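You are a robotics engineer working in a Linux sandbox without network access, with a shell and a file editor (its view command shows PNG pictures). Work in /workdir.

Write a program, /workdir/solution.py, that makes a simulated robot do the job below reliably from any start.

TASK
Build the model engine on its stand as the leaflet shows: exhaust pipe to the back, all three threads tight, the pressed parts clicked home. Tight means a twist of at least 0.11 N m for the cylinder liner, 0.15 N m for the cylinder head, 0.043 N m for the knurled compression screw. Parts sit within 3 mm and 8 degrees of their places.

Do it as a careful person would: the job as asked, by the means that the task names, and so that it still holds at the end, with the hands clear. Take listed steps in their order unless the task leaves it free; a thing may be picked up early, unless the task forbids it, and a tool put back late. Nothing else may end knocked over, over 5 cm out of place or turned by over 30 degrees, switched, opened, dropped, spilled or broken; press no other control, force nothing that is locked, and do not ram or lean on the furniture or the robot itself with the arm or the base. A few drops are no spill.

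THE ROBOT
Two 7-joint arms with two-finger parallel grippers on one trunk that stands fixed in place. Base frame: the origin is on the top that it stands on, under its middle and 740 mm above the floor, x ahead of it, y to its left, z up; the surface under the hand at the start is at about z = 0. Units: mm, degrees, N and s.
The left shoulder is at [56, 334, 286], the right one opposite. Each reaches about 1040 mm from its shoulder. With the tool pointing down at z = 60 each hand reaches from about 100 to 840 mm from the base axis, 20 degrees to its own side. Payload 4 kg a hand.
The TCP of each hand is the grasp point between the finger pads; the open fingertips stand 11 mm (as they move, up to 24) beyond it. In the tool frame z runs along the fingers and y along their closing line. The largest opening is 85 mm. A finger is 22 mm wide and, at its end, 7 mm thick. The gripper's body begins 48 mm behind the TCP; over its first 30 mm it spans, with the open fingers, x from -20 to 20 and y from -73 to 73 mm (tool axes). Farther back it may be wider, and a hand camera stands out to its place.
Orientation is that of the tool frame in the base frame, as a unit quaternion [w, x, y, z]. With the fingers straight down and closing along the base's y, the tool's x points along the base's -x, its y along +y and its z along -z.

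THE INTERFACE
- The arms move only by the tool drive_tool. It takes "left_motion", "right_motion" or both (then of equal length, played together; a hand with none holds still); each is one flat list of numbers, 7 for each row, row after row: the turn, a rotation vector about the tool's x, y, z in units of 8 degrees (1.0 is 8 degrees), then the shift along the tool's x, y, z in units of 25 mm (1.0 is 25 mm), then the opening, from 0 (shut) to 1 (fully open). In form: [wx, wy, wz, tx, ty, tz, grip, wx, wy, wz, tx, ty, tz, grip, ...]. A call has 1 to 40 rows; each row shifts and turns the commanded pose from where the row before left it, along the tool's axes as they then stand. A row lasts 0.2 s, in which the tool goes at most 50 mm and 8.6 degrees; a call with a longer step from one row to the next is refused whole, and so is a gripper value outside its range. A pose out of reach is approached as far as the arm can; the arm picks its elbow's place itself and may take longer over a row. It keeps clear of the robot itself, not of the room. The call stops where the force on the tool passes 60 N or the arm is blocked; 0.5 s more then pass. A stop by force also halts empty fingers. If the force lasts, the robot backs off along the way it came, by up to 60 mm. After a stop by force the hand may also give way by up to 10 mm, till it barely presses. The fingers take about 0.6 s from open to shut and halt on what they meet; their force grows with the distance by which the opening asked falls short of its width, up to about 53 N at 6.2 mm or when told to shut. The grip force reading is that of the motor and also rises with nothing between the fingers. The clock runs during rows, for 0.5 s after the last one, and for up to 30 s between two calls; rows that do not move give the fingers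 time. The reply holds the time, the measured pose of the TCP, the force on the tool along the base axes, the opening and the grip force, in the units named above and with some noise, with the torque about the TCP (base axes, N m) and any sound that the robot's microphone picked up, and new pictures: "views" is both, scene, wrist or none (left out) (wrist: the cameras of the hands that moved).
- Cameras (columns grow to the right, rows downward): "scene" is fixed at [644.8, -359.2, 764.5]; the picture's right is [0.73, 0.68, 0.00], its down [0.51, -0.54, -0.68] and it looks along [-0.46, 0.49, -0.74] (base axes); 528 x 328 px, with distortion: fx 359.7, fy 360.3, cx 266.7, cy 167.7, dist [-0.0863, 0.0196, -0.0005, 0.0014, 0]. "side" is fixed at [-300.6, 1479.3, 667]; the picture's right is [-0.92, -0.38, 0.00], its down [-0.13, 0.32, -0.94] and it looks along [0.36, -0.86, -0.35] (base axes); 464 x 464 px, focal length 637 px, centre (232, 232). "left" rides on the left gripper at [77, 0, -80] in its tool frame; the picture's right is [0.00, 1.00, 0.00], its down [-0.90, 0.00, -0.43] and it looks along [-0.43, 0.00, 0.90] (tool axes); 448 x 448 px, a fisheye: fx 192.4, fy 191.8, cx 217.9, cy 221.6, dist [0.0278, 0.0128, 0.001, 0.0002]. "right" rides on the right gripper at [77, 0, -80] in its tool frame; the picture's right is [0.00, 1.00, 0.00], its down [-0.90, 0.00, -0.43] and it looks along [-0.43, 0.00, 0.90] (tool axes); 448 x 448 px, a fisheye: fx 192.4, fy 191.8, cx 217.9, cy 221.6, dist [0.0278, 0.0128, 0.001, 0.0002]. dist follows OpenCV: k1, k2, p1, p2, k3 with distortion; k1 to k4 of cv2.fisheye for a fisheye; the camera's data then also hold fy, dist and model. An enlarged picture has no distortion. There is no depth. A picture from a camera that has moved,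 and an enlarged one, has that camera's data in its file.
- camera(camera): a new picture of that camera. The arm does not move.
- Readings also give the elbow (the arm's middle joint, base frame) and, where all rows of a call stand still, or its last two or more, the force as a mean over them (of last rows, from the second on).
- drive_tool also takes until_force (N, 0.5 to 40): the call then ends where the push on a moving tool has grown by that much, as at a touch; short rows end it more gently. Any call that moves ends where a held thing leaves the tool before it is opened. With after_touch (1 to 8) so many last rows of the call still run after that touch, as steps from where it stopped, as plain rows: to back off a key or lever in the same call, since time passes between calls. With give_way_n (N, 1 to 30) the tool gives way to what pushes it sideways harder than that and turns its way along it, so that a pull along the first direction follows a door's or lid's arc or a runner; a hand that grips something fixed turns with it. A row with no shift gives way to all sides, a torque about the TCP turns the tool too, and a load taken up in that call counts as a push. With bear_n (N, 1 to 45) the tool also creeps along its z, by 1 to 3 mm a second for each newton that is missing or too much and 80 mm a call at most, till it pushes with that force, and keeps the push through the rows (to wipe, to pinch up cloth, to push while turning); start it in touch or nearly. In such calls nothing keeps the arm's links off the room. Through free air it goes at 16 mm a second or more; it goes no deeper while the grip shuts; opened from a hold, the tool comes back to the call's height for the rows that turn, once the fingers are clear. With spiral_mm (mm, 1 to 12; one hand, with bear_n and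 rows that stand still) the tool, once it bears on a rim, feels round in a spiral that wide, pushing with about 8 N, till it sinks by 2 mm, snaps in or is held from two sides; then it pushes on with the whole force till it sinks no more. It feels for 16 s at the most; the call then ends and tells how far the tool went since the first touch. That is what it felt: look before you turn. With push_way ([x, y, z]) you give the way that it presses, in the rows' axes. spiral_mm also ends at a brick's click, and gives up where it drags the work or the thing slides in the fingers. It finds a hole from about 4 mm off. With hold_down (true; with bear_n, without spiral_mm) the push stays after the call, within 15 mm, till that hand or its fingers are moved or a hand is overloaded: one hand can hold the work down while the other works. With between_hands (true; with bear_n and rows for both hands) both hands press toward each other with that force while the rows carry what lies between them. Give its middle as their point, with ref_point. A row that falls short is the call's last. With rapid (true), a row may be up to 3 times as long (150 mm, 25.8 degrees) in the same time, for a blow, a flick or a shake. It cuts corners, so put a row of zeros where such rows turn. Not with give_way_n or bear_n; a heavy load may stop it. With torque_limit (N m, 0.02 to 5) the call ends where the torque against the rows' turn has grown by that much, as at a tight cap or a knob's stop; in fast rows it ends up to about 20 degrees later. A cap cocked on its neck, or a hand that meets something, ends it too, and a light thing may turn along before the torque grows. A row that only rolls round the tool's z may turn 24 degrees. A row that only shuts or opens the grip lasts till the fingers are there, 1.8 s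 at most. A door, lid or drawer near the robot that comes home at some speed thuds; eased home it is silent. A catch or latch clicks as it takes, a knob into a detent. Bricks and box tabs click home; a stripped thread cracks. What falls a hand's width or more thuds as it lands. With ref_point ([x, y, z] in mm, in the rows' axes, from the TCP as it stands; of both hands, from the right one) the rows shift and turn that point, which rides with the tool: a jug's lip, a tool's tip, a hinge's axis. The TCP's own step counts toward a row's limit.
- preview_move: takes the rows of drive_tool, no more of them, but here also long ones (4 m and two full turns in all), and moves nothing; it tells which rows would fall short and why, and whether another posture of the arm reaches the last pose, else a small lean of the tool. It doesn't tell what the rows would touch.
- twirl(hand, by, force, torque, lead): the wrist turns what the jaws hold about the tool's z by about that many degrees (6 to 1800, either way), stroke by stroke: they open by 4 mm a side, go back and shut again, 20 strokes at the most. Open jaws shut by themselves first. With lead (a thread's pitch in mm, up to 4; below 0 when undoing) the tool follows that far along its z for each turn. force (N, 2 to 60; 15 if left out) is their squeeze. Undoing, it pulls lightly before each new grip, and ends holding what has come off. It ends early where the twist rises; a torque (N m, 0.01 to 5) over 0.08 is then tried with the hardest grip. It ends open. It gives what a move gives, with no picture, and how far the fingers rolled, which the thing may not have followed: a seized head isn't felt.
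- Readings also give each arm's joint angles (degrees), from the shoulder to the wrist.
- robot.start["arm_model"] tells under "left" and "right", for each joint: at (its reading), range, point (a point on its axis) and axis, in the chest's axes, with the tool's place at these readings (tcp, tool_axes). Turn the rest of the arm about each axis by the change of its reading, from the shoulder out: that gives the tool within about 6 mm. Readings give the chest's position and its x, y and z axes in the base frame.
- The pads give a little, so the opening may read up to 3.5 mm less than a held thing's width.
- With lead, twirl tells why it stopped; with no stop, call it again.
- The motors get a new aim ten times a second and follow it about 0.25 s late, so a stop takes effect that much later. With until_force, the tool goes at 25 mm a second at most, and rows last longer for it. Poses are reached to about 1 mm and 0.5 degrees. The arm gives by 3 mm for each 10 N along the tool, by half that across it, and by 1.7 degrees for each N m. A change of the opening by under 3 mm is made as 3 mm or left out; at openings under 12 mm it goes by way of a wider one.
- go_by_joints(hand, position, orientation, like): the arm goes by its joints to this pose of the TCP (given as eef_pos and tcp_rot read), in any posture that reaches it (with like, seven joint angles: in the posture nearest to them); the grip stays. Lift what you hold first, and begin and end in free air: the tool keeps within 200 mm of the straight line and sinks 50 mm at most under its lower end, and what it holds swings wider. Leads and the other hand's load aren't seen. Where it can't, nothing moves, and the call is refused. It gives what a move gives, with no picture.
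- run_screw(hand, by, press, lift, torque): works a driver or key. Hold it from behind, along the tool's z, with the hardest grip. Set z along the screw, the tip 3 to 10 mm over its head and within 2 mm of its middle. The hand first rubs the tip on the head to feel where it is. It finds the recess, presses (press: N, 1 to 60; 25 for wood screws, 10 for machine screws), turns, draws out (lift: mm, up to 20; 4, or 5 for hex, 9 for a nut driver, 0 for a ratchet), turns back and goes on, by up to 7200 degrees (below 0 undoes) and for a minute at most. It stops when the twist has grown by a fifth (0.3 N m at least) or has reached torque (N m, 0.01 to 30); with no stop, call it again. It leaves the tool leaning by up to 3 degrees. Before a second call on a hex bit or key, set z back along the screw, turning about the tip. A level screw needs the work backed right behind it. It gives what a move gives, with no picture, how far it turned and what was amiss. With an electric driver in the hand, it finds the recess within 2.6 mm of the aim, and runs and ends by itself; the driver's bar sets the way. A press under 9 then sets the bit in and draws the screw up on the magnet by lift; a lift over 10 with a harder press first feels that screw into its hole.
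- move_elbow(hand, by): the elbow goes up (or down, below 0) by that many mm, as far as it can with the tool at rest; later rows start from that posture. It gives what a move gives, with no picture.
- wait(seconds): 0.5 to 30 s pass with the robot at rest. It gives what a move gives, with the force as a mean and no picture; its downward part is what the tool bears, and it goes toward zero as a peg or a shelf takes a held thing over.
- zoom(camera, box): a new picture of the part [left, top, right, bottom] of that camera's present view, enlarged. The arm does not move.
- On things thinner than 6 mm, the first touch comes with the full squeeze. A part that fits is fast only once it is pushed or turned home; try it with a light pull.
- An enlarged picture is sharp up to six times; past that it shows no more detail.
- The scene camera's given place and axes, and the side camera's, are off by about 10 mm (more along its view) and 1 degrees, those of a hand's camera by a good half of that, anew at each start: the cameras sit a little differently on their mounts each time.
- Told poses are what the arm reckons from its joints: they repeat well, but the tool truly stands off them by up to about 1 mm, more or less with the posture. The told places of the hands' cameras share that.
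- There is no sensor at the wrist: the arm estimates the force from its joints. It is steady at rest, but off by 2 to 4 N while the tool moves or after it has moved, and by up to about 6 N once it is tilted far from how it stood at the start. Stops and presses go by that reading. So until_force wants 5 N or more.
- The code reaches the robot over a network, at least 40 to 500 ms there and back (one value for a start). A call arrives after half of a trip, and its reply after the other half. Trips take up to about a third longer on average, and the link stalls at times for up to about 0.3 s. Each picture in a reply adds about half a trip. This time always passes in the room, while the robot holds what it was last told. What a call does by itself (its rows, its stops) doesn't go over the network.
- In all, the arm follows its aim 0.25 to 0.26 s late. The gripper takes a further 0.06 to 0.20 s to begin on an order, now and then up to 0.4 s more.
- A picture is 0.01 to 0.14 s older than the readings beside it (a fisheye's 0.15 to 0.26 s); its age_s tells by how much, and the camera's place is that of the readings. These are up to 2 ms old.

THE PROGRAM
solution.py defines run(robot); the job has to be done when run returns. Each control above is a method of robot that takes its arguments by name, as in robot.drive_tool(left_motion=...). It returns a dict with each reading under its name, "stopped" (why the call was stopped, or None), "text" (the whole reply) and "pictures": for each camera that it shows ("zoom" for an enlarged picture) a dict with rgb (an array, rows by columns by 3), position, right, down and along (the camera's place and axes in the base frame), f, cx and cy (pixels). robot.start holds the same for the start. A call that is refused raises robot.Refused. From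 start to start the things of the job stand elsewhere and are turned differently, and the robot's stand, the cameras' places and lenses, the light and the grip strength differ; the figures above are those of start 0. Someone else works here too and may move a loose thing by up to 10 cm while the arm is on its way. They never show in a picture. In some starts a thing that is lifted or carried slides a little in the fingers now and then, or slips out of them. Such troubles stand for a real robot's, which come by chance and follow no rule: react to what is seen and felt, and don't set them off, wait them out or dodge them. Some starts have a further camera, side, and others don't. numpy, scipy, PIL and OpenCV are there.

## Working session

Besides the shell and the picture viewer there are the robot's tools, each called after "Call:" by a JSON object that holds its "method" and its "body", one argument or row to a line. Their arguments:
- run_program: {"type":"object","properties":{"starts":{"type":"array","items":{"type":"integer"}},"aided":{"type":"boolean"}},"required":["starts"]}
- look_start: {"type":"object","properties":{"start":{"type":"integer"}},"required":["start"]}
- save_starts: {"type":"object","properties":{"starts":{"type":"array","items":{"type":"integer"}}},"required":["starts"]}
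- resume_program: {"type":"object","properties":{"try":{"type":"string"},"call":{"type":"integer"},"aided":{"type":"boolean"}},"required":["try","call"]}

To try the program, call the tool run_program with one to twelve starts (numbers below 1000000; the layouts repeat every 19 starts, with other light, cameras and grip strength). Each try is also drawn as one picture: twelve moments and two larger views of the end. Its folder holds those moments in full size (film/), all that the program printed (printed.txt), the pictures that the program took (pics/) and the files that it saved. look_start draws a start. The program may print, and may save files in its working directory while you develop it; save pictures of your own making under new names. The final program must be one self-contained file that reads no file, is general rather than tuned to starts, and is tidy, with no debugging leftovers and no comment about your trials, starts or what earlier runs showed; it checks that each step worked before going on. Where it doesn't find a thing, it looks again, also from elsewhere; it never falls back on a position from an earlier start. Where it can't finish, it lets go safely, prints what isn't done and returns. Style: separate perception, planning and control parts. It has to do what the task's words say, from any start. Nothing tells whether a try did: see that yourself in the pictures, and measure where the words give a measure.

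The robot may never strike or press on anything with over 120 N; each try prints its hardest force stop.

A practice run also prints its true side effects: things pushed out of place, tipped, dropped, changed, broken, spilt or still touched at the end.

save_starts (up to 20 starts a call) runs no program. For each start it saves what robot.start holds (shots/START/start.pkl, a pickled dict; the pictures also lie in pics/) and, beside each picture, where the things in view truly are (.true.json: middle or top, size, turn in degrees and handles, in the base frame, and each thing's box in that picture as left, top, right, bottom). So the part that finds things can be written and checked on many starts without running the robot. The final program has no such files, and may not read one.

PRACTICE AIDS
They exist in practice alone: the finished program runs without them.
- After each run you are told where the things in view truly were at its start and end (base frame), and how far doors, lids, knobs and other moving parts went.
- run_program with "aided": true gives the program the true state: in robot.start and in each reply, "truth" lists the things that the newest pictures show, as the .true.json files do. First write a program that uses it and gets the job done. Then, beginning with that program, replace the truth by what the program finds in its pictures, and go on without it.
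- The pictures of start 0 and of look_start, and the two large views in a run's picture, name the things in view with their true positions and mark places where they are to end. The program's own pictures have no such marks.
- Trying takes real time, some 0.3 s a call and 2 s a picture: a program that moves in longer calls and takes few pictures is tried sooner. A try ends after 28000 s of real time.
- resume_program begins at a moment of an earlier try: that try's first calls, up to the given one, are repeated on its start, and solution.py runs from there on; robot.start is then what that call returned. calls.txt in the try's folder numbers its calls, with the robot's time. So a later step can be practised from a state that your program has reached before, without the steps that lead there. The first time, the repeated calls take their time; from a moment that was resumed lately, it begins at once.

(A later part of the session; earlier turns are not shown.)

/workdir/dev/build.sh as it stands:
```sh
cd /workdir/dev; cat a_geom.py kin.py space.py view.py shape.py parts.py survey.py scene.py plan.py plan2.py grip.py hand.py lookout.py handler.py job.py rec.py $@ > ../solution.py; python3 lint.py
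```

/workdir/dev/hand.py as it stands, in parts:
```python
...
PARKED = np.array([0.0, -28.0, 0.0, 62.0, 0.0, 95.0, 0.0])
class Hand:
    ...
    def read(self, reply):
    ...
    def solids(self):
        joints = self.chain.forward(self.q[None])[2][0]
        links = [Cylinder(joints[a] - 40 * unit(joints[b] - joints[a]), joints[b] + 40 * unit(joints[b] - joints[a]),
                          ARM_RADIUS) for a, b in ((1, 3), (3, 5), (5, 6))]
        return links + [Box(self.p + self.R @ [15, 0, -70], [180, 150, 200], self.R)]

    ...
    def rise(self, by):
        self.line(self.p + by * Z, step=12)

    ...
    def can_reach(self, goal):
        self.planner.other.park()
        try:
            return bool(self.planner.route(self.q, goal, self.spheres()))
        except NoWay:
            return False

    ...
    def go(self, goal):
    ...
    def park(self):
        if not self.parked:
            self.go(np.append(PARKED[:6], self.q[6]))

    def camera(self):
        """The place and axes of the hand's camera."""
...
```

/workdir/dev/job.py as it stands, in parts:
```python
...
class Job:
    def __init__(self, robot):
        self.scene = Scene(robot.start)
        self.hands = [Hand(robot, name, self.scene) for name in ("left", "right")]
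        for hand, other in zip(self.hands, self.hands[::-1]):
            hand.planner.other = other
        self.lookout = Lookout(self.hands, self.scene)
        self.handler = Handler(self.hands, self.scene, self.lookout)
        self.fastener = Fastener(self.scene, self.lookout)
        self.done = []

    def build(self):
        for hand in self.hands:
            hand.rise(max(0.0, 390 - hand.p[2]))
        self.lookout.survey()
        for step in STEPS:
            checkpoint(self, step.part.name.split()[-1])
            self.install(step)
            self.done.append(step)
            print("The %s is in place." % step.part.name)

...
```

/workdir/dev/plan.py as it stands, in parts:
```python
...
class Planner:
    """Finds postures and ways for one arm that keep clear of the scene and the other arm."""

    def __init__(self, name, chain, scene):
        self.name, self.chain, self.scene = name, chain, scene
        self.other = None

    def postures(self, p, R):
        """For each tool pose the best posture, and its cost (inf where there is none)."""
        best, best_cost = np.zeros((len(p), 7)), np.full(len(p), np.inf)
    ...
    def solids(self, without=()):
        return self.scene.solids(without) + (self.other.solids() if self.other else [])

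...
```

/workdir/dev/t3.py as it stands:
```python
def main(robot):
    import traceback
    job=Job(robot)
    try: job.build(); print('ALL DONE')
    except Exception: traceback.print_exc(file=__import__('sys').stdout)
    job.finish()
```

```bash
cd /workdir/dev; cat view.py survey.py
```

```text
# ----------------------------------------------------------------------------
# Perception: pictures, edges and the fitting of shapes to them
# ----------------------------------------------------------------------------

class View:
    """An enlarged picture with its camera; the hand's mount correction is applied on use."""

    BINS = 8

    def __init__(self, picture, hand):
        self.rgb, self.hand = picture["rgb"], hand
        self.told_place = np.array(picture["position"], float)
        self.told_axes = np.column_stack([picture["right"], picture["down"], picture["along"]])
        self.f, self.centre = float(picture["f"]), np.array([picture["cx"], picture["cy"]], float) - 0.5
        self.size = np.array(self.rgb.shape[1::-1])
        self.blockers = self.near_things = hand.in_sight()
        self._gradient = self._edge_distance = None
        self._support = {}

    def camera(self):
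        shift, spin = self.hand.mount
        return self.told_place + self.told_axes @ shift, self.told_axes @ spin

    @property
    def place(self):
        return self.camera()[0]

    def project(self, points):
        place, axes = self.camera()
        v = (points - place) @ axes
        return v[..., :2] / np.maximum(v[..., 2:], 1.0) * self.f + self.centre

    def rays(self, pixels):
        flat = (np.asarray(pixels, float) - self.centre) / self.f
        return np.concatenate([flat, np.ones(flat.shape[:-1] + (1,))], axis=-1) @ self.camera()[1].T

    def on_plane(self, pixels, height):
        rays, place = self.rays(pixels), self.place
        return place + rays * ((height - place[2]) / np.minimum(rays[..., 2:], -1e-3))

    def scale(self, point):
        """Pixels for each millimetre at this point."""
        place, axes = self.camera()
        return self.f / max((point - place) @ axes[:, 2], 1.0)

    def inside(self, pixels, border=3):
        return ((pixels > border) & (pixels < self.size - 1 - border)).all(axis=-1)

    def gradient(self):
        """The colour gradient's structure tensor, as three planes."""
        if self._gradient is None:
            image = cv2.GaussianBlur(np.log(self.rgb.astype(np.float32) + 22), (0, 0), 1.1)
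            gx, gy = (cv2.Sobel(image, cv2.CV_32F, *order, scale=1 / 8) for order in ((1, 0), (0, 1)))
            self._gradient = np.dstack([(gx * gx).sum(2), (gx * gy).sum(2), (gy * gy).sum(2)])
        return self._gradient

    def edge_distance(self):
        """For faint and for clear edges of each direction, the distance to the nearest one."""
        if self._edge_distance is None:
            xx, xy, yy = self.gradient().transpose(2, 0, 1)
            strength = np.sqrt((xx + yy + np.hypot(xx - yy, 2 * xy)) / 2)
            angle = 0.5 * np.arctan2(2 * xy, xx - yy)
            v, u = np.indices(strength.shape, dtype=np.float32)
            du, dv = np.cos(angle), np.sin(angle)
            ridge = np.ones(strength.shape, bool)
            for side in (-1, 1):
                ridge &= strength >= cv2.remap(strength, u + side * du, v + side * dv, cv2.INTER_LINEAR)
            floor = max(0.014, 3.2 * float(np.median(strength)))
            maps = np.empty((2, self.BINS) + strength.shape, np.float32)
            for level, least in enumerate((floor, max(0.06, 2 * floor))):
                edges = ridge & (strength > least)
                count, labels, stats, _ = cv2.connectedComponentsWithStats(edges.astype(np.uint8))
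                edges &= stats[labels, cv2.CC_STAT_AREA] >= 8
                for b in range(self.BINS):
                    near = np.abs(wrap(np.degrees(angle) - b * 180 / self.BINS, 180)) < 21
                    maps[level, b] = cv2.distanceTransform((~(edges & near)).astype(np.uint8), cv2.DIST_L2, 3)
            self._edge_distance = maps
        return self._edge_distance

    def trace(self, points, tangents):
        """Where edge points show: their pixels, their normals and which are in sight."""
        pixels = self.project(points)
        along = self.project(points + 0.1 * tangents) - pixels
        normals = unit(along[:, ::-1] * [1, -1])
        seen = self.inside(pixels)
        if self.blockers and seen.any():
            rays = self.place - points
            steps = points[:, None] + unit(rays)[:, None] * np.arange(2.0, 110, 2.5)[:, None]
            seen &= distance_to(self.blockers, steps).min(axis=1) > 0
        length = np.linalg.norm(along, axis=1) * 10 / self.scale(points.mean(axis=0))
        return pixels, normals, seen * length

    def lift(self, points, normals):
        """How far each edge point moves along its normal in the picture, for each millimetre in space."""
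        place, axes = self.camera()
        v = (points - place) @ axes
        inward = -np.sum(normals * v[:, :2], axis=1) / v[:, 2]
        return np.column_stack([normals, inward]) @ axes.T * (self.f / v[:, 2:])

    def support(self, pixels, normals, offsets, blur):
        """From 0 to 1, how well the picture bears out edges at these pixels, for each offset."""
        level = round(2 * np.log2(blur))
        if level not in self._support:
            faint, clear = np.exp(-0.5 * np.minimum(self.edge_distance() / 2 ** (level / 2), 8) ** 2)
            self._support[level] = 0.6 * faint + 0.4 * clear
        bins = np.round(np.arctan2(normals[:, 1], normals[:, 0]) / np.pi * self.BINS).astype(int) % self.BINS
        u, v = (np.clip(np.round(pixels[:, i]).astype(np.int32) + np.round(offsets[:, i:i + 1]).astype(np.int32),
                        0, self.size[i] - 1) for i in (0, 1))
        return self._support[level].take((bins * self.size[1] + v) * self.size[0] + u)

    def snap(self, pixels, normals, reach):
        """The likeliest edge along each normal: its pixel and a weight."""
        offsets = np.arange(-np.ceil(2.5 * reach) - 1, np.ceil(2.5 * reach) + 1.1, 1.0)
        samples = (pixels[:, None] + normals[:, None] * offsets[:, None]).astype(np.float32)
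        xx, xy, yy = cv2.remap(self.gradient(), samples, None, cv2.INTER_LINEAR).transpose(2, 0, 1)
        nx, ny = normals[:, :1], normals[:, 1:]
        across = np.maximum(xx * nx * nx + 2 * xy * nx * ny + yy * ny * ny, 0)
        g = np.sqrt(across)
        before, here, after = g[:, :-2], g[:, 1:-1], g[:, 2:]
        peak = (here >= before) & (here > after) & (across > 0.75 * (xx + yy))[:, 1:-1] & (here > 0.012)
        weight = here / (here + 0.06)
        best = np.argmax(peak * weight * np.exp(-0.5 * (offsets[1:-1] / reach) ** 2), axis=1)
        pick = np.arange(len(pixels)), best
        fine = 0.5 * (before[pick] - after[pick]) / np.minimum(before[pick] - 2 * here[pick] + after[pick], -1e-9)
        return pixels + normals * (offsets[1:-1][best] + np.clip(fine, -1, 1))[:, None], (peak * weight)[pick]


def fisheye_pixels(lens, rays):
    across = np.maximum(np.hypot(rays[:, 0], rays[:, 1]), 1e-9)
    theta = np.arctan2(across, rays[:, 2])
    bent = theta * (1 + sum(k * theta ** (2 * i + 2) for i, k in enumerate(lens["dist"][:4])))
    return rays[:, :2] * (bent / across)[:, None] * [lens["f"], lens.get("fy", lens["f"])] + [lens["cx"], lens["cy"]]


def circle(radius, height, centre=(0.0, 0.0), spacing=1.2):
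    angle = np.linspace(0, 2 * np.pi, max(12, int(2 * np.pi * radius / spacing)), endpoint=False)
    cos, sin, zero = np.cos(angle), np.sin(angle), np.zeros(len(angle))
    return np.column_stack([centre[0] + radius * cos, centre[1] + radius * sin, zero + height]), \
        np.column_stack([-sin, cos, zero])


def segment(a, b, spacing=1.2):
    a, b = np.array(a, float), np.array(b, float)
    count = max(1, int(round(np.linalg.norm(b - a) / spacing)))
    return a + (np.arange(count)[:, None] + 0.5) / count * (b - a), np.tile(unit(b - a), (count, 1))


def joined(pieces):
    return np.vstack([piece[0] for piece in pieces]), np.vstack([piece[1] for piece in pieces])


# ----------------------------------------------------------------------------
# Perception: the table as seen from above
# ----------------------------------------------------------------------------

CELL = 2.0
GROUND = np.stack(np.meshgrid(np.arange(-40, 721, CELL), np.arange(-660, 661, CELL), indexing="ij"), axis=-1)
BOARD_SIZE = np.array([240.0, 660.0, 15.0])
LEAFLET_WIDTH, LEAFLET_HEIGHT, LEAFLET_LEAN = 420.0, 310.0, 26.0

# Logarithms of red over green, blue over green and brightness, each with its spread.
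COLOURS = {
    "board": ((-0.14, 0.16, 4.53), (0.05, 0.05, 0.30)),
    "table": ((0.22, -0.28, 4.96), (0.05, 0.05, 0.35)),
    "white": ((0.08, -0.13, 5.35), (0.05, 0.06, 0.15)),
    "steel": ((0.04, -0.02, 4.50), (0.06, 0.07, 0.45)),
    "black": ((0.02, 0.03, 3.25), (0.10, 0.10, 0.35)),
    "blue": ((-0.72, 0.45, 4.25), (0.20, 0.12, 0.45)),
    "green": ((-0.45, -0.42, 4.30), (0.15, 0.15, 0.50)),
    "red": ((1.15, 0.00, 4.20), (0.30, 0.15, 0.45)),
    "brass": ((0.28, -0.90, 4.70), (0.10, 0.15, 0.45)),
    "yellow": ((0.27, -1.35, 4.80), (0.08, 0.20, 0.28)),
    "wood": ((0.45, -0.45, 4.55), (0.08, 0.10, 0.35)),
}


def ground_at(height):
    return np.dstack([GROUND, np.broadcast_to(height, GROUND.shape[:2])])


def flatten(view, height):
    """A picture's colours, laid out on the ground grid at this height, and the cells that it covers."""
    pixels = view.project(ground_at(height)).astype(np.float32)
    image = np.log(cv2.GaussianBlur(view.rgb.astype(np.float32), (0, 0), 0.8) + 12)
    red, green, blue = cv2.split(cv2.remap(image, pixels, None, cv2.INTER_LINEAR))
    return np.dstack([red - green, blue - green, (red + green + blue) / 3]), view.inside(pixels, 1)


def disc(radius):
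    size = 2 * int(round(radius / CELL)) + 1
    return cv2.getStructuringElement(cv2.MORPH_ELLIPSE, (size, size))


def blueness(views, height, region, threshold):
    """For each cell, from -1 where the pictures show no blue to 1 where they do.
    The threshold is drawn from what each camera sees in the region."""
    layers = [(image[..., 1] - image[..., 0], seen) for image, seen in (flatten(view, height) for view in views)]
    votes, count = np.zeros(GROUND.shape[:2]), np.zeros(GROUND.shape[:2])
    for hand in {view.hand for view in views}:
        own = [layer for layer, view in zip(layers, views) if view.hand is hand]
        samples = np.concatenate([blue[seen & region] for blue, seen in own])
        for blue, seen in own if len(samples) else ():
            votes += seen * np.clip((blue - threshold(samples)) / 0.06, -1, 1)
            count += seen
    return votes / np.maximum(count, 1)


def find_rectangle(evidence, size, yaws, open_back=False):
    """How well a rectangle matches the evidence at best, and its middle and yaw there."""
    span = np.arange(-(np.hypot(*size) // (2 * CELL)) - 8, np.hypot(*size) // (2 * CELL) + 9) * CELL
    offsets = np.stack(np.meshgrid(span, span, indexing="ij"), axis=-1)

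    def best_at(yaw):
        local = offsets @ turn(Z, yaw)[:2, :2]
        out = (np.abs(local) - np.asarray(size) / 2).max(axis=-1)
        kernel = np.clip(-out / CELL, -1, 1) * np.where(np.abs(out) < 12, 1.0, 0.25 * (out < 0))
        if open_back:
            kernel[local[..., 0] > 0] = 0
        match = cv2.filter2D(evidence, -1, kernel / np.abs(kernel).sum(), borderType=cv2.BORDER_CONSTANT)
        return match.max(), GROUND.reshape(-1, 2)[match.argmax()], yaw

    rough = max(map(best_at, yaws), key=lambda found: found[0])[2]
    return max((best_at(rough + extra) for extra in np.arange(-2, 2.1, 0.5)), key=lambda found: found[0])


def find_board(views):
    blue = blueness(views, BOARD_SIZE[2], True, lambda samples: np.percentile(samples, [25, 92]) @ [0.4, 0.6])
    match, middle, yaw = find_rectangle(blue, BOARD_SIZE[:2], range(-32, 33, 4))
    return Box([*middle, BOARD_SIZE[2] / 2], BOARD_SIZE, turn(Z, yaw)) if match > 0.4 else None


def find_stand(views, board):
    """Finds the stand's plate on the board, and by its edges which way round it stands."""
    on_board = board.distance(ground_at(board.centre[2])) < 0
    blue = blueness(views, BOARD_SIZE[2] + Stand.PLATE, on_board, lambda samples: np.median(samples) - 0.16)
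    match, middle, yaw = find_rectangle(-blue * on_board, Stand.SIZE, range(-90, 90, 4))

    def borne_out(stand):
        total = 0.0
        for view in views:
            pixels, normals, seen = view.trace(*stand.edges()[:2])
            if seen.any():
                total += ((view.support(pixels, normals, square_grid(10, 1), 1.0) - EDGE_BY_CHANCE) @ seen).max()
        return total

    both = [Stand([*middle, BOARD_SIZE[2]], wrap(yaw + extra)) for extra in (0, 180)]
    return max(both, key=borne_out) if match > 0.35 else None


def colour_cast(samples, start):
    """The commonest hue among the samples near a first guess."""
    for spread in (0.1, 0.06, 0.04, 0.04):
        weight = np.exp(-np.sum((samples[:, :2] - start) ** 2, axis=1) / spread ** 2)
        start = (weight @ samples[:, :2] + start) / (weight.sum() + 1)
    return start


def shading(brightness, bare, level):
    """How brightly a surface is lit from place to place, as told by its bare cells."""
    small, bare = brightness[::4, ::4], bare[::4, ::4]
    smooth = np.full(small.shape, level, np.float32)
    for sigma, spread in ((12, 0.6), (8, 0.4), (4, 0.3)):
        weight = bare * np.exp(-((small - smooth) / spread) ** 2)
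        smooth += cv2.GaussianBlur((small - smooth) * weight, (0, 0), sigma) / (cv2.GaussianBlur(weight, (0, 0), sigma) + 0.02)
    return cv2.resize(smooth, brightness.shape[::-1])


def hidden(view, solids, height):
    """The cells at this height that solids hide from a view."""
    mask, eye = np.zeros(GROUND.shape[:2], np.uint8), view.place
    for solid in solids:
        rays = solid.corners(4.0) - eye
        shadow = eye[:2] + rays[:, :2] * (eye[2] - height) / np.maximum(-rays[:, 2:], 20)
        cells = ((shadow - GROUND[0, 0]) / CELL)[:, ::-1]
        cv2.fillConvexPoly(mask, cv2.convexHull(cells.round().astype(np.int32)), 1)
    return mask > 0


def colour_shares(samples):
    """For each sample, how likely it has each of the known colours."""
    means, spreads = np.array(list(COLOURS.values()), np.float32).transpose(1, 0, 2)
    odds = (1 + np.sum(((samples[:, None] - means) / spreads) ** 2, axis=2) / 6) ** -5
    return odds / (odds.sum(axis=1, keepdims=True) + 2e-4)


class Overview:
    """Pictures from above, with the light evened out and each cell sorted into the known colours."""

    HEIGHT = 18.0

    def __init__(self, views, board, solids):
        self.views, self.layers = views, []
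        edge = board.distance(ground_at(board.centre[2]))
        self.on_board = edge < 0
        surfaces = {"board": edge < -5, "table": edge > 8}
        flat = [flatten(view, self.HEIGHT) for view in views]
        casts = {}
        for hand in {view.hand for view in views}:
            cast = np.zeros(2)
            for name, region in surfaces.items():
                samples = [image[seen & region][::7] for view, (image, seen) in zip(views, flat) if view.hand is hand]
                casts[hand, name] = cast = colour_cast(np.vstack(samples) - COLOURS[name][0], cast)
        for view, (image, seen) in zip(views, flat):
            seen &= ~hidden(view, solids + view.near_things, self.HEIGHT)
            image -= self.light(image, {name: (seen & region, casts[view.hand, name]) for name, region in surfaces.items()})
            self.layers.append((colour_shares(image[seen]), seen))
        self.level = BOARD_SIZE[2] * self.on_board
        self.things = self.covered(self.level + 10)
        self.clear = self.find_clutter({}).outline > 0

    def light(self, image, surfaces):
        """What the light and the camera add to the colours, as told by the bare board and table."""
        bare, brightness = {}, {}
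        for name, (region, cast) in surfaces.items():
            rest = image - np.float32(COLOURS[name][0])
            bare[name], brightness[name] = region & (np.linalg.norm(rest[..., :2] - cast, axis=2) < 0.09), rest[..., 2]
        level = np.median(np.concatenate([brightness[name][bare[name]] for name in surfaces] + [[0.0]]))
        board, table = (np.dstack([np.broadcast_to(cast, GROUND.shape), shading(brightness[name], bare[name], level)])
                        for name, (_, cast) in surfaces.items())
        return np.where(self.on_board[..., None], board, table)

    def share(self, colours):
        """For each picture, how likely each cell has one of these weighted colours, and the cells that it shows."""
        for shares, seen in self.layers:
            likely = np.zeros(seen.shape, np.float32)
            likely[seen] = shares @ [colours.get(name, 0) for name in COLOURS]
            yield likely, seen

    def merged(self, maps, height, doubt):
        """The weighted mean of one map for each picture, for things at this height."""
        total = np.zeros(GROUND.shape, np.float32)
        for view, (values, weight) in zip(self.views, maps):
            cells = (view.on_plane(view.project(ground_at(height)), self.HEIGHT)[..., :2] - GROUND[0, 0]) / CELL
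            planes = np.dstack([values * weight, weight]).astype(np.float32)
            total += cv2.remap(planes, cells[..., ::-1].astype(np.float32), None, cv2.INTER_LINEAR)
        return total[..., 0] / np.maximum(total[..., 1] + doubt, 1)

    def covered(self, height):
        """For each cell at this height, from -1 where the bare table or board shows to 1 where something covers it."""
        votes = [(1 - 2 * (table + board * self.on_board), seen)
                 for (table, seen), (board, _) in zip(self.share({"table": 1}), self.share({"board": 1}))]
        return self.merged(votes, height, 0.0)

    def find_leaflet(self):
        """The leaflet's solid, found by its foot."""
        evidence = np.where(self.on_board, -1, self.covered(2.0))
        match, middle, yaw = find_rectangle(evidence, (120, LEAFLET_WIDTH), range(-32, 33, 4), open_back=True)
        if match < 0.4:
            return None
        foot, rot = np.append(middle, 0) - turn(Z, yaw) @ [60, 0, 0], turn(Z, yaw) @ turn(Y, LEAFLET_LEAN)
        return Box(foot + rot @ [40, 0, LEAFLET_HEIGHT / 2 - 10], [80, LEAFLET_WIDTH + 10, LEAFLET_HEIGHT + 20], rot)

    def find_clutter(self, places):
        """Whatever large thing lies on the table, apart from the parts at these places."""
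        mask = (cv2.GaussianBlur(self.things, (0, 0), 1.5) > 0) & ~self.on_board
        for part, place in places.items():
            mask &= np.linalg.norm(GROUND - place[:2], axis=2) > part.shape.reach + 6
        mask = cv2.morphologyEx(mask.astype(np.uint8), cv2.MORPH_CLOSE, disc(6))
        return Heap(cv2.morphologyEx(mask, cv2.MORPH_OPEN, disc(32)) > 0)

    def match(self, part):
        """For each cell, how well the colour and the size of what lies there suit a part."""
        hole, core, apart, height = part.spot
        radius = np.linalg.norm(square_grid(44, CELL), axis=1).reshape(45, 45)
        inner, outer, middle = ((ring / max(1, ring.sum())).astype(np.float32) for ring in (
            (radius >= hole) & (radius <= core), (radius > apart) & (radius <= apart + 7), radius < hole - 3))
        kernel = inner - outer - 0.5 * middle
        maps = [(cv2.filter2D(likely, -1, kernel), cv2.filter2D(seen.astype(np.float32), -1, inner) ** 2)
                for likely, seen in self.share(part.colours)]
        colour = self.merged(maps, self.level + height, 0.3)
        return colour * (0.5 + 0.25 * cv2.filter2D(self.things, -1, kernel)) * self.clear

    def peaks(self, match, count):
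        match = match.copy()
        for _ in range(count):
            cell = np.unravel_index(match.argmax(), match.shape)
            if match[cell] > 0.06:
                yield cell
            match[np.linalg.norm(GROUND - GROUND[cell], axis=2) < 25] = 0

    def place_at(self, part, cell):
        return np.append(GROUND[cell], self.level[cell] + min(part.shape.length / 2, part.shape.radius + 9))

    def sightings(self, part):
        """The likeliest places of a part, the best first."""
        return [self.place_at(part, cell) for cell in self.peaks(self.match(part), 3)]

    def find_parts(self, parts):
        """The places of these parts, shared out so that no two get the same."""
        matches = [self.match(part) for part in parts]
        spots = []
        for _, cell in sorted((-match[cell], cell) for match in matches for cell in self.peaks(match, 3)):
            if not any(spot[cell] for spot in spots):
                spots.append(np.linalg.norm(GROUND - GROUND[cell], axis=2) < 18)
        scores = np.array([[match[spot].max() for spot in spots] for match in matches]).reshape(len(parts), -1)
        return {parts[i]: self.place_at(parts[i], next(self.peaks(matches[i] * spots[j], 1)))
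                for i, j in zip(*linear_sum_assignment(-np.sqrt(scores.clip(0)))) if scores[i, j] > 0.06}


class Heap:
    """A soft thing of unknown height, taken to rise steeply from its outline."""

    def __init__(self, mask):
        inside, outside = (cv2.distanceTransform(m.astype(np.uint8), cv2.DIST_L2, 5) for m in (mask, ~mask))
        self.outline = np.minimum(outside - inside, 500) * CELL

    def distance(self, points):
        cells = np.clip(np.round((points[..., :2] - GROUND[0, 0]) / CELL).astype(int), 0, np.array(self.outline.shape) - 1)
        beside, height = self.outline[cells[..., 0], cells[..., 1]], points[..., 2]
        return np.maximum(np.maximum(beside, height - 140), (height - 10 + 1.5 * beside) / 1.8)
```

```bash
cd /workdir/dev; python3 - <<'E'
import re
def sub(f,a,b,n=1):
    s=open(f).read(); assert s.count(a)>=1,(f,a); open(f,'w').write(s.replace(a,b) if n==0 else s.replace(a,b,n))
sub('plan.py','''    """Finds postures and ways for one arm that keep clear of the scene and the other arm."""''','''    """Finds postures and ways for one arm that keep clear of the scene and of the other arm at rest."""''')
sub('plan.py','''        self.other = None
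''','''        self.other, self.other_solids = None, []
''')
sub('plan.py','''self.scene.solids(without) + (self.other.solids() if self.other else [])''','''self.scene.solids(without) + self.other_solids''')
sub('hand.py','''            self.go(np.append(PARKED[:6], self.q[6]))
''','''            self.go(np.append(PARKED[:6], self.q[6]))
            self.planner.other.planner.other_solids = self.solids()
''')
sub('hand.py','''        self.planner.other.park()
        try:
            return bool''','''        try:
            return bool''')
sub('job.py','''            hand.planner.other = other
''','''            hand.planner.other, hand.planner.other_solids = other, other.solids()
''')
sub('job.py','''            hand.rise(max(0.0, 390 - hand.p[2]))
''','''            hand.rise(max(0.0, 390 - hand.p[2]))
            hand.park()
''')
E
cat > sub.py <<'E'
def sub(f,a,b,n=1):
    s=open(f).read(); assert s.count(a)>=1,(f,a)
    assert n==0 or s.count(a)==n,(f,a,s.count(a))
    open(f,'w').write(s.replace(a,b))
E
sh build.sh t3.py
```

```text
unknown attrs ['Pickler', 'Unpickler', '__module__', 'drive_tool', 'go_by_joints', 'print_exc', 'stdout']
unused ['restore', 'run', 'time'] ['persistent_id', 'persistent_load']
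```

Call:
{"method": "run_program", "body": {
  "starts": [104,100],
  "aided": true
}}

```text
start 104: the program ran to its end; ended at 1857 s after 740 calls; force stops 0; side effects: none; picture: runs/027_start104/film.png
truly, at the start (base frame, mm): exhaust ring middle [265.0, 287.0, 21.0], turned -55.0 degrees; finned jacket middle [418.0, 182.0, 26.0], turned -147.0 degrees; fuel tank middle [431.0, -112.0, 45.0], turned 164.0 degrees; cylinder liner middle [176.0, -14.0, 23.0], turned 161.0 degrees; contra piston middle [370.0, 280.0, 23.0], turned -90.0 degrees; cylinder head middle [262.0, -350.0, 12.0], turned 45.0 degrees; knurled compression screw middle [375.0, -270.0, 29.0], turned -90.0 degrees; intake venturi middle [424.0, 107.0, 23.0], turned -170.0 degrees; air filter middle [420.0, 8.0, 27.0], turned 91.0 degrees; tank cap middle [291.0, -147.0, 22.0], turned 91.0 degrees; model engine leaflet middle [596.0, 51.0, 133.0], turned -87.0 degrees; engine crankcase middle [275.0, 10.0, 59.0], turned -90.0 degrees; engine board middle [315.0, 10.0, 15.0], turned -90.0 degrees; club t-shirt middle [444.0, -465.0, 35.0], its own corners (two of the hem, then the upper outer ends) [[363.0, -461.0, 2.0], [439.0, -442.0, 1.0], [460.0, -563.0, 1.0], [383.0, -392.0, 3.0]], the middle of its top edge [535.0, -518.0, 2.0], 17% lying open
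truly, at the end (base frame, mm): exhaust ring middle [288.0, 15.0, 93.0], turned -89.0 degrees; finned jacket middle [275.0, 15.0, 110.0], turned 93.0 degrees; fuel tank middle [276.0, -60.0, 57.0], turned -167.0 degrees; cylinder liner middle [275.0, 15.0, 103.0], turned 144.0 degrees; contra piston middle [275.0, 15.0, 129.0], turned 1.0 degrees; cylinder head middle [275.0, 15.0, 133.0], turned 163.0 degrees; knurled compression screw middle [275.0, 15.0, 150.0], turned -94.0 degrees; intake venturi middle [275.0, 63.0, 80.0], turned 49.0 degrees; air filter middle [275.0, 63.0, 99.0], turned 121.0 degrees; tank cap middle [276.0, -60.0, 85.0], turned 45.0 degrees
press touch [ 0.2 -0.7  0.3]
[630] press 15 [ 1.  -1.4 -0.2] False
   > 631 drive_tool heard: snap
[631] press 22 [ 1.  -1.4 -1.1] True
[638] review left 3 [275.28   3.38  15.  ] 0.03 0.57
[638] inspect air filter [ 0.67  0.25 -0.45] tilt 0.4 yaw -149.6 fit 0.73 true [275.0, 63.0, 99.0] t0 y121.0
[638] inspect exhaust ring [ 0.35  0.79 -0.49] tilt 0.9 yaw -1.4 fit 0.65 true [288.0, 15.0, 93.0] t0 y-89.0
The air filter is in place.
CP tank 638
[647] measured fuel tank right 3 [ 432.59 -111.56   46.22] tilt 0.7 fit 0.38 true [431.0, -112.0, 45.0] t0 y164.0
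[657] measured fuel tank right 3 [ 432.44 -111.85   45.77] tilt 0.3 fit 0.52 true [431.0, -112.0, 45.0] t0 y164.0
[660] hover right lean 0.0 [0.02 0.87 0.02] fit 0.70
[666] in hand [-0.12 -0.24 -0.06] [-0.17  0.14  0.  ] fit 0.68 [ 432.75 -111.37  125.44] true [431.0, -113.0, 124.0] t0 y164.0
[669] in hand [ 0.14 -0.14  0.11] [ 0.    0.08 -0.  ] fit 0.67 [275.57 -60.31 141.47] true [274.0, -62.0, 140.0] t0 y-166.0
[670] follow stand [1.36 1.97 0.  ] fit 0.69
[675] touch [-0.01  0.61  0.62]
[676] bear [0.09 0.71 0.62] rest 0.0
[685] review right 3 [275.46   6.06  15.  ] 0.07 0.51
[685] inspect fuel tank [ 0.86 -1.86  1.06] tilt 1.0 yaw 30.4 fit 0.53 true [275.0, -61.0, 57.0] t0 y-166.0
[685] inspect exhaust ring [ 0.87 -0.42 -0.16] tilt 0.4 yaw -0.2 fit 0.50 true [288.0, 15.0, 93.0] t0 y-89.0
The fuel tank is in place.
CP cap 685
[692] measured tank cap right 3 [ 289.06 -143.64   36.25] tilt 74.3 fit 0.13 true [260.0, -138.0, 22.0] t0 y90.0
[703] measured tank cap right 3 [ 260.97 -137.67   22.17] tilt 0.0 fit 0.66 true [260.0, -138.0, 22.0] t0 y90.0
[706] hover right lean 0.0 [0.09 0.47 0.04] fit 0.86
[711] in hand [ 0.25 -0.34  0.09] [-0.1   0.06 -0.  ] fit 0.86 [ 260.42 -137.05  101.77] true [260.0, -138.0, 101.0] t0 y90.0
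[713] in hand [ 0.25 -0.18  0.13] [-0.    0.09 -0.  ] fit 0.90 [275.98 -57.45 164.64] true [275.0, -59.0, 164.0] t0 y45.0
[714] follow fuel tank [ 0.27 -1.34  0.03] fit 0.66
[720] touch [0.47 0.4  1.49]
[721] bear [0.97 0.5  1.19] rest 2.0
[726] follow tank cap [0.98 0.47 0.02] fit 0.81
[730] press touch [0.7 0.9 0.5]
   > 731 drive_tool heard: snap
[731] press 15 [ 1.   0.7 -1. ] True
[738] review right 3 [277.43   6.01  15.  ] -0.28 0.47
[738] inspect tank cap [-0.17 -0.85  1.75] tilt 1.1 yaw -45.2 fit 0.62 true [276.0, -60.0, 85.0] t0 y45.0
[738] inspect exhaust ring [-1.67 -0.06 -0.04] tilt 1.0 yaw -0.6 fit 0.54 true [288.0, 15.0, 93.0] t0 y-89.0
The tank cap is in place.
ALL DONE

start 100: the program ran to its end; ended at 2015 s after 746 calls; force stops 0; side effects: none; picture: runs/027_start100/film.png
truly, at the start (base frame, mm): exhaust ring middle [215.0, 287.0, 21.0], turned -55.0 degrees; finned jacket middle [357.0, -60.0, 26.0], turned -33.0 degrees; fuel tank middle [363.0, -150.0, 45.0], turned -177.0 degrees; cylinder liner middle [173.0, 209.0, 31.0], turned 52.0 degrees; contra piston middle [320.0, 280.0, 23.0], turned -90.0 degrees; cylinder head middle [231.0, -148.0, 27.0], turned -134.0 degrees; knurled compression screw middle [325.0, -270.0, 29.0], turned -90.0 degrees; intake venturi middle [384.0, -9.0, 23.0], turned -94.0 degrees; air filter middle [376.0, 233.0, 27.0], turned -79.0 degrees; tank cap middle [205.0, -297.0, 22.0], turned -109.0 degrees; model engine leaflet middle [548.0, 33.0, 133.0], turned -91.0 degrees; engine board middle [265.0, 10.0, 15.0], turned -90.0 degrees; engine crankcase middle [225.0, 10.0, 59.0], turned -90.0 degrees; club t-shirt middle [394.0, -465.0, 35.0], its own corners (two of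 the hem, then the upper outer ends) [[313.0, -461.0, 2.0], [389.0, -442.0, 1.0], [410.0, -563.0, 1.0], [333.0, -392.0, 3.0]], the middle of its top edge [485.0, -518.0, 2.0], 17% lying open
truly, at the end (base frame, mm): exhaust ring middle [238.0, 16.0, 93.0], turned -89.0 degrees; finned jacket middle [226.0, 15.0, 110.0], turned 102.0 degrees; fuel tank middle [226.0, -60.0, 57.0], turned -27.0 degrees; cylinder liner middle [225.0, 15.0, 103.0], turned -65.0 degrees; contra piston middle [225.0, 15.0, 129.0], turned -151.0 degrees; cylinder head middle [225.0, 15.0, 133.0], turned 115.0 degrees; knurled compression screw middle [225.0, 15.0, 150.0], turned -101.0 degrees; intake venturi middle [225.0, 63.0, 80.0], turned 13.0 degrees; air filter middle [225.0, 63.0, 99.0], turned -93.0 degrees; tank cap middle [226.0, -60.0, 85.0], turned -124.0 degrees
.02] fit 0.75
[634] touch [0.38 0.11 2.7 ]
[635] bear [0.28 0.11 2.4 ] rest 1.0
[640] follow air filter [-0.46 -0.05  0.02] fit 0.78
[646] press touch [ 0.5 -0.2 -1.1]
[647] press 15 [ 0.9 -0.8 -1.6] False
[648] press 22 [ 0.9 -0.8 -1.6] False
[649] press 30 [ 1.2 -1.4 -2. ] False
   > 650 drive_tool heard: snap
[650] press 38 [ 1.3 -1.4 -2.4] True
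[657] review left 3 [224.67   4.43  15.  ] 0.25 0.46
[657] inspect air filter [ 0.67  0.58 -1.19] tilt 0.2 yaw 30.0 fit 0.57 true [225.0, 63.0, 99.0] t0 y-93.0
[657] inspect exhaust ring [-0.54  0.61  0.67] tilt 0.4 yaw 2.6 fit 0.46 true [238.0, 16.0, 93.0] t0 y-89.0
The air filter is in place.
CP tank 657
[666] measured fuel tank right 3 [ 364.05 -149.4    45.31] tilt 0.3 fit 0.55 true [363.0, -150.0, 45.0] t0 y-177.0
[669] hover right lean 0.0 [-0.37 -0.43  0.02] fit 0.73
[675] in hand [-0.37  0.08 -0.07] [-0.11  0.03  0.  ] fit 0.61 [ 363.48 -149.08  124.98] true [363.0, -149.0, 124.0] t0 y-177.0
[678] in hand [ 0.31 -0.15  0.14] [ 0.1   0.16 -0.  ] fit 0.63 [225.57 -60.13 141.71] true [225.0, -60.0, 141.0] t0 y-27.0
[679] follow stand [0.86 0.48 0.  ] fit 0.62
[685] touch [ 0.85 -0.05  0.56]
[686] bear [ 0.85 -0.05  0.56] rest 0.0
[695] review right 3 [225.62   5.28  15.  ] 0.37 0.52
[695] inspect fuel tank [ 0.49 -0.63  1.58] tilt 0.6 yaw 150.4 fit 0.59 true [226.0, -60.0, 57.0] t0 y-26.0
[695] inspect exhaust ring [ 1.04 -0.11  0.37] tilt 0.8 yaw 0.9 fit 0.46 true [238.0, 16.0, 93.0] t0 y-89.0
The fuel tank is in place.
CP cap 695
[704] measured tank cap left 3 [ 204.07 -297.28   22.17] tilt 0.0 fit 0.62 true [205.0, -297.0, 22.0] t0 y-109.0
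[708] hover left lean 0.0 [0.12 0.18 0.04] fit 0.84
[715] in hand [-0.05 -0.03  0.07] [0.06 0.12 0.  ] fit 0.90 [ 204.08 -296.78  101.97] true [205.0, -296.0, 102.0] t0 y-109.0
[717] in hand [-0.27  0.08 -0.05] [0.13 0.17 0.  ] fit 0.83 [225.64 -59.22 162.37] true [226.0, -59.0, 162.0] t0 y-123.0
[718] follow fuel tank [-0.38 -1.    0.02] fit 0.50
[724] touch [-0.24  0.55  1.12]
[725] bear [-0.14  0.05  1.02] rest 2.0
[730] follow tank cap [ 0.36  0.2  -0.  ] fit 0.74
[736] press touch [ 0.2  0.2 -2.2]
   > 737 drive_tool heard: snap
[737] press 15 [ 0.  -0.5 -4. ] True
[744] review left 3 [224.68   4.66  15.  ] 0.1 0.48
[744] inspect tank cap [ 1.05 -1.17  0.  ] tilt 0.3 yaw -15.0 fit 0.58 true [226.0, -60.0, 85.0] t0 y-124.0
[744] inspect exhaust ring [ 0.56  0.97 -1.01] tilt 0.6 yaw -0.8 fit 0.58 true [238.0, 16.0, 93.0] t0 y-89.0
The tank cap is in place.
ALL DONE
```

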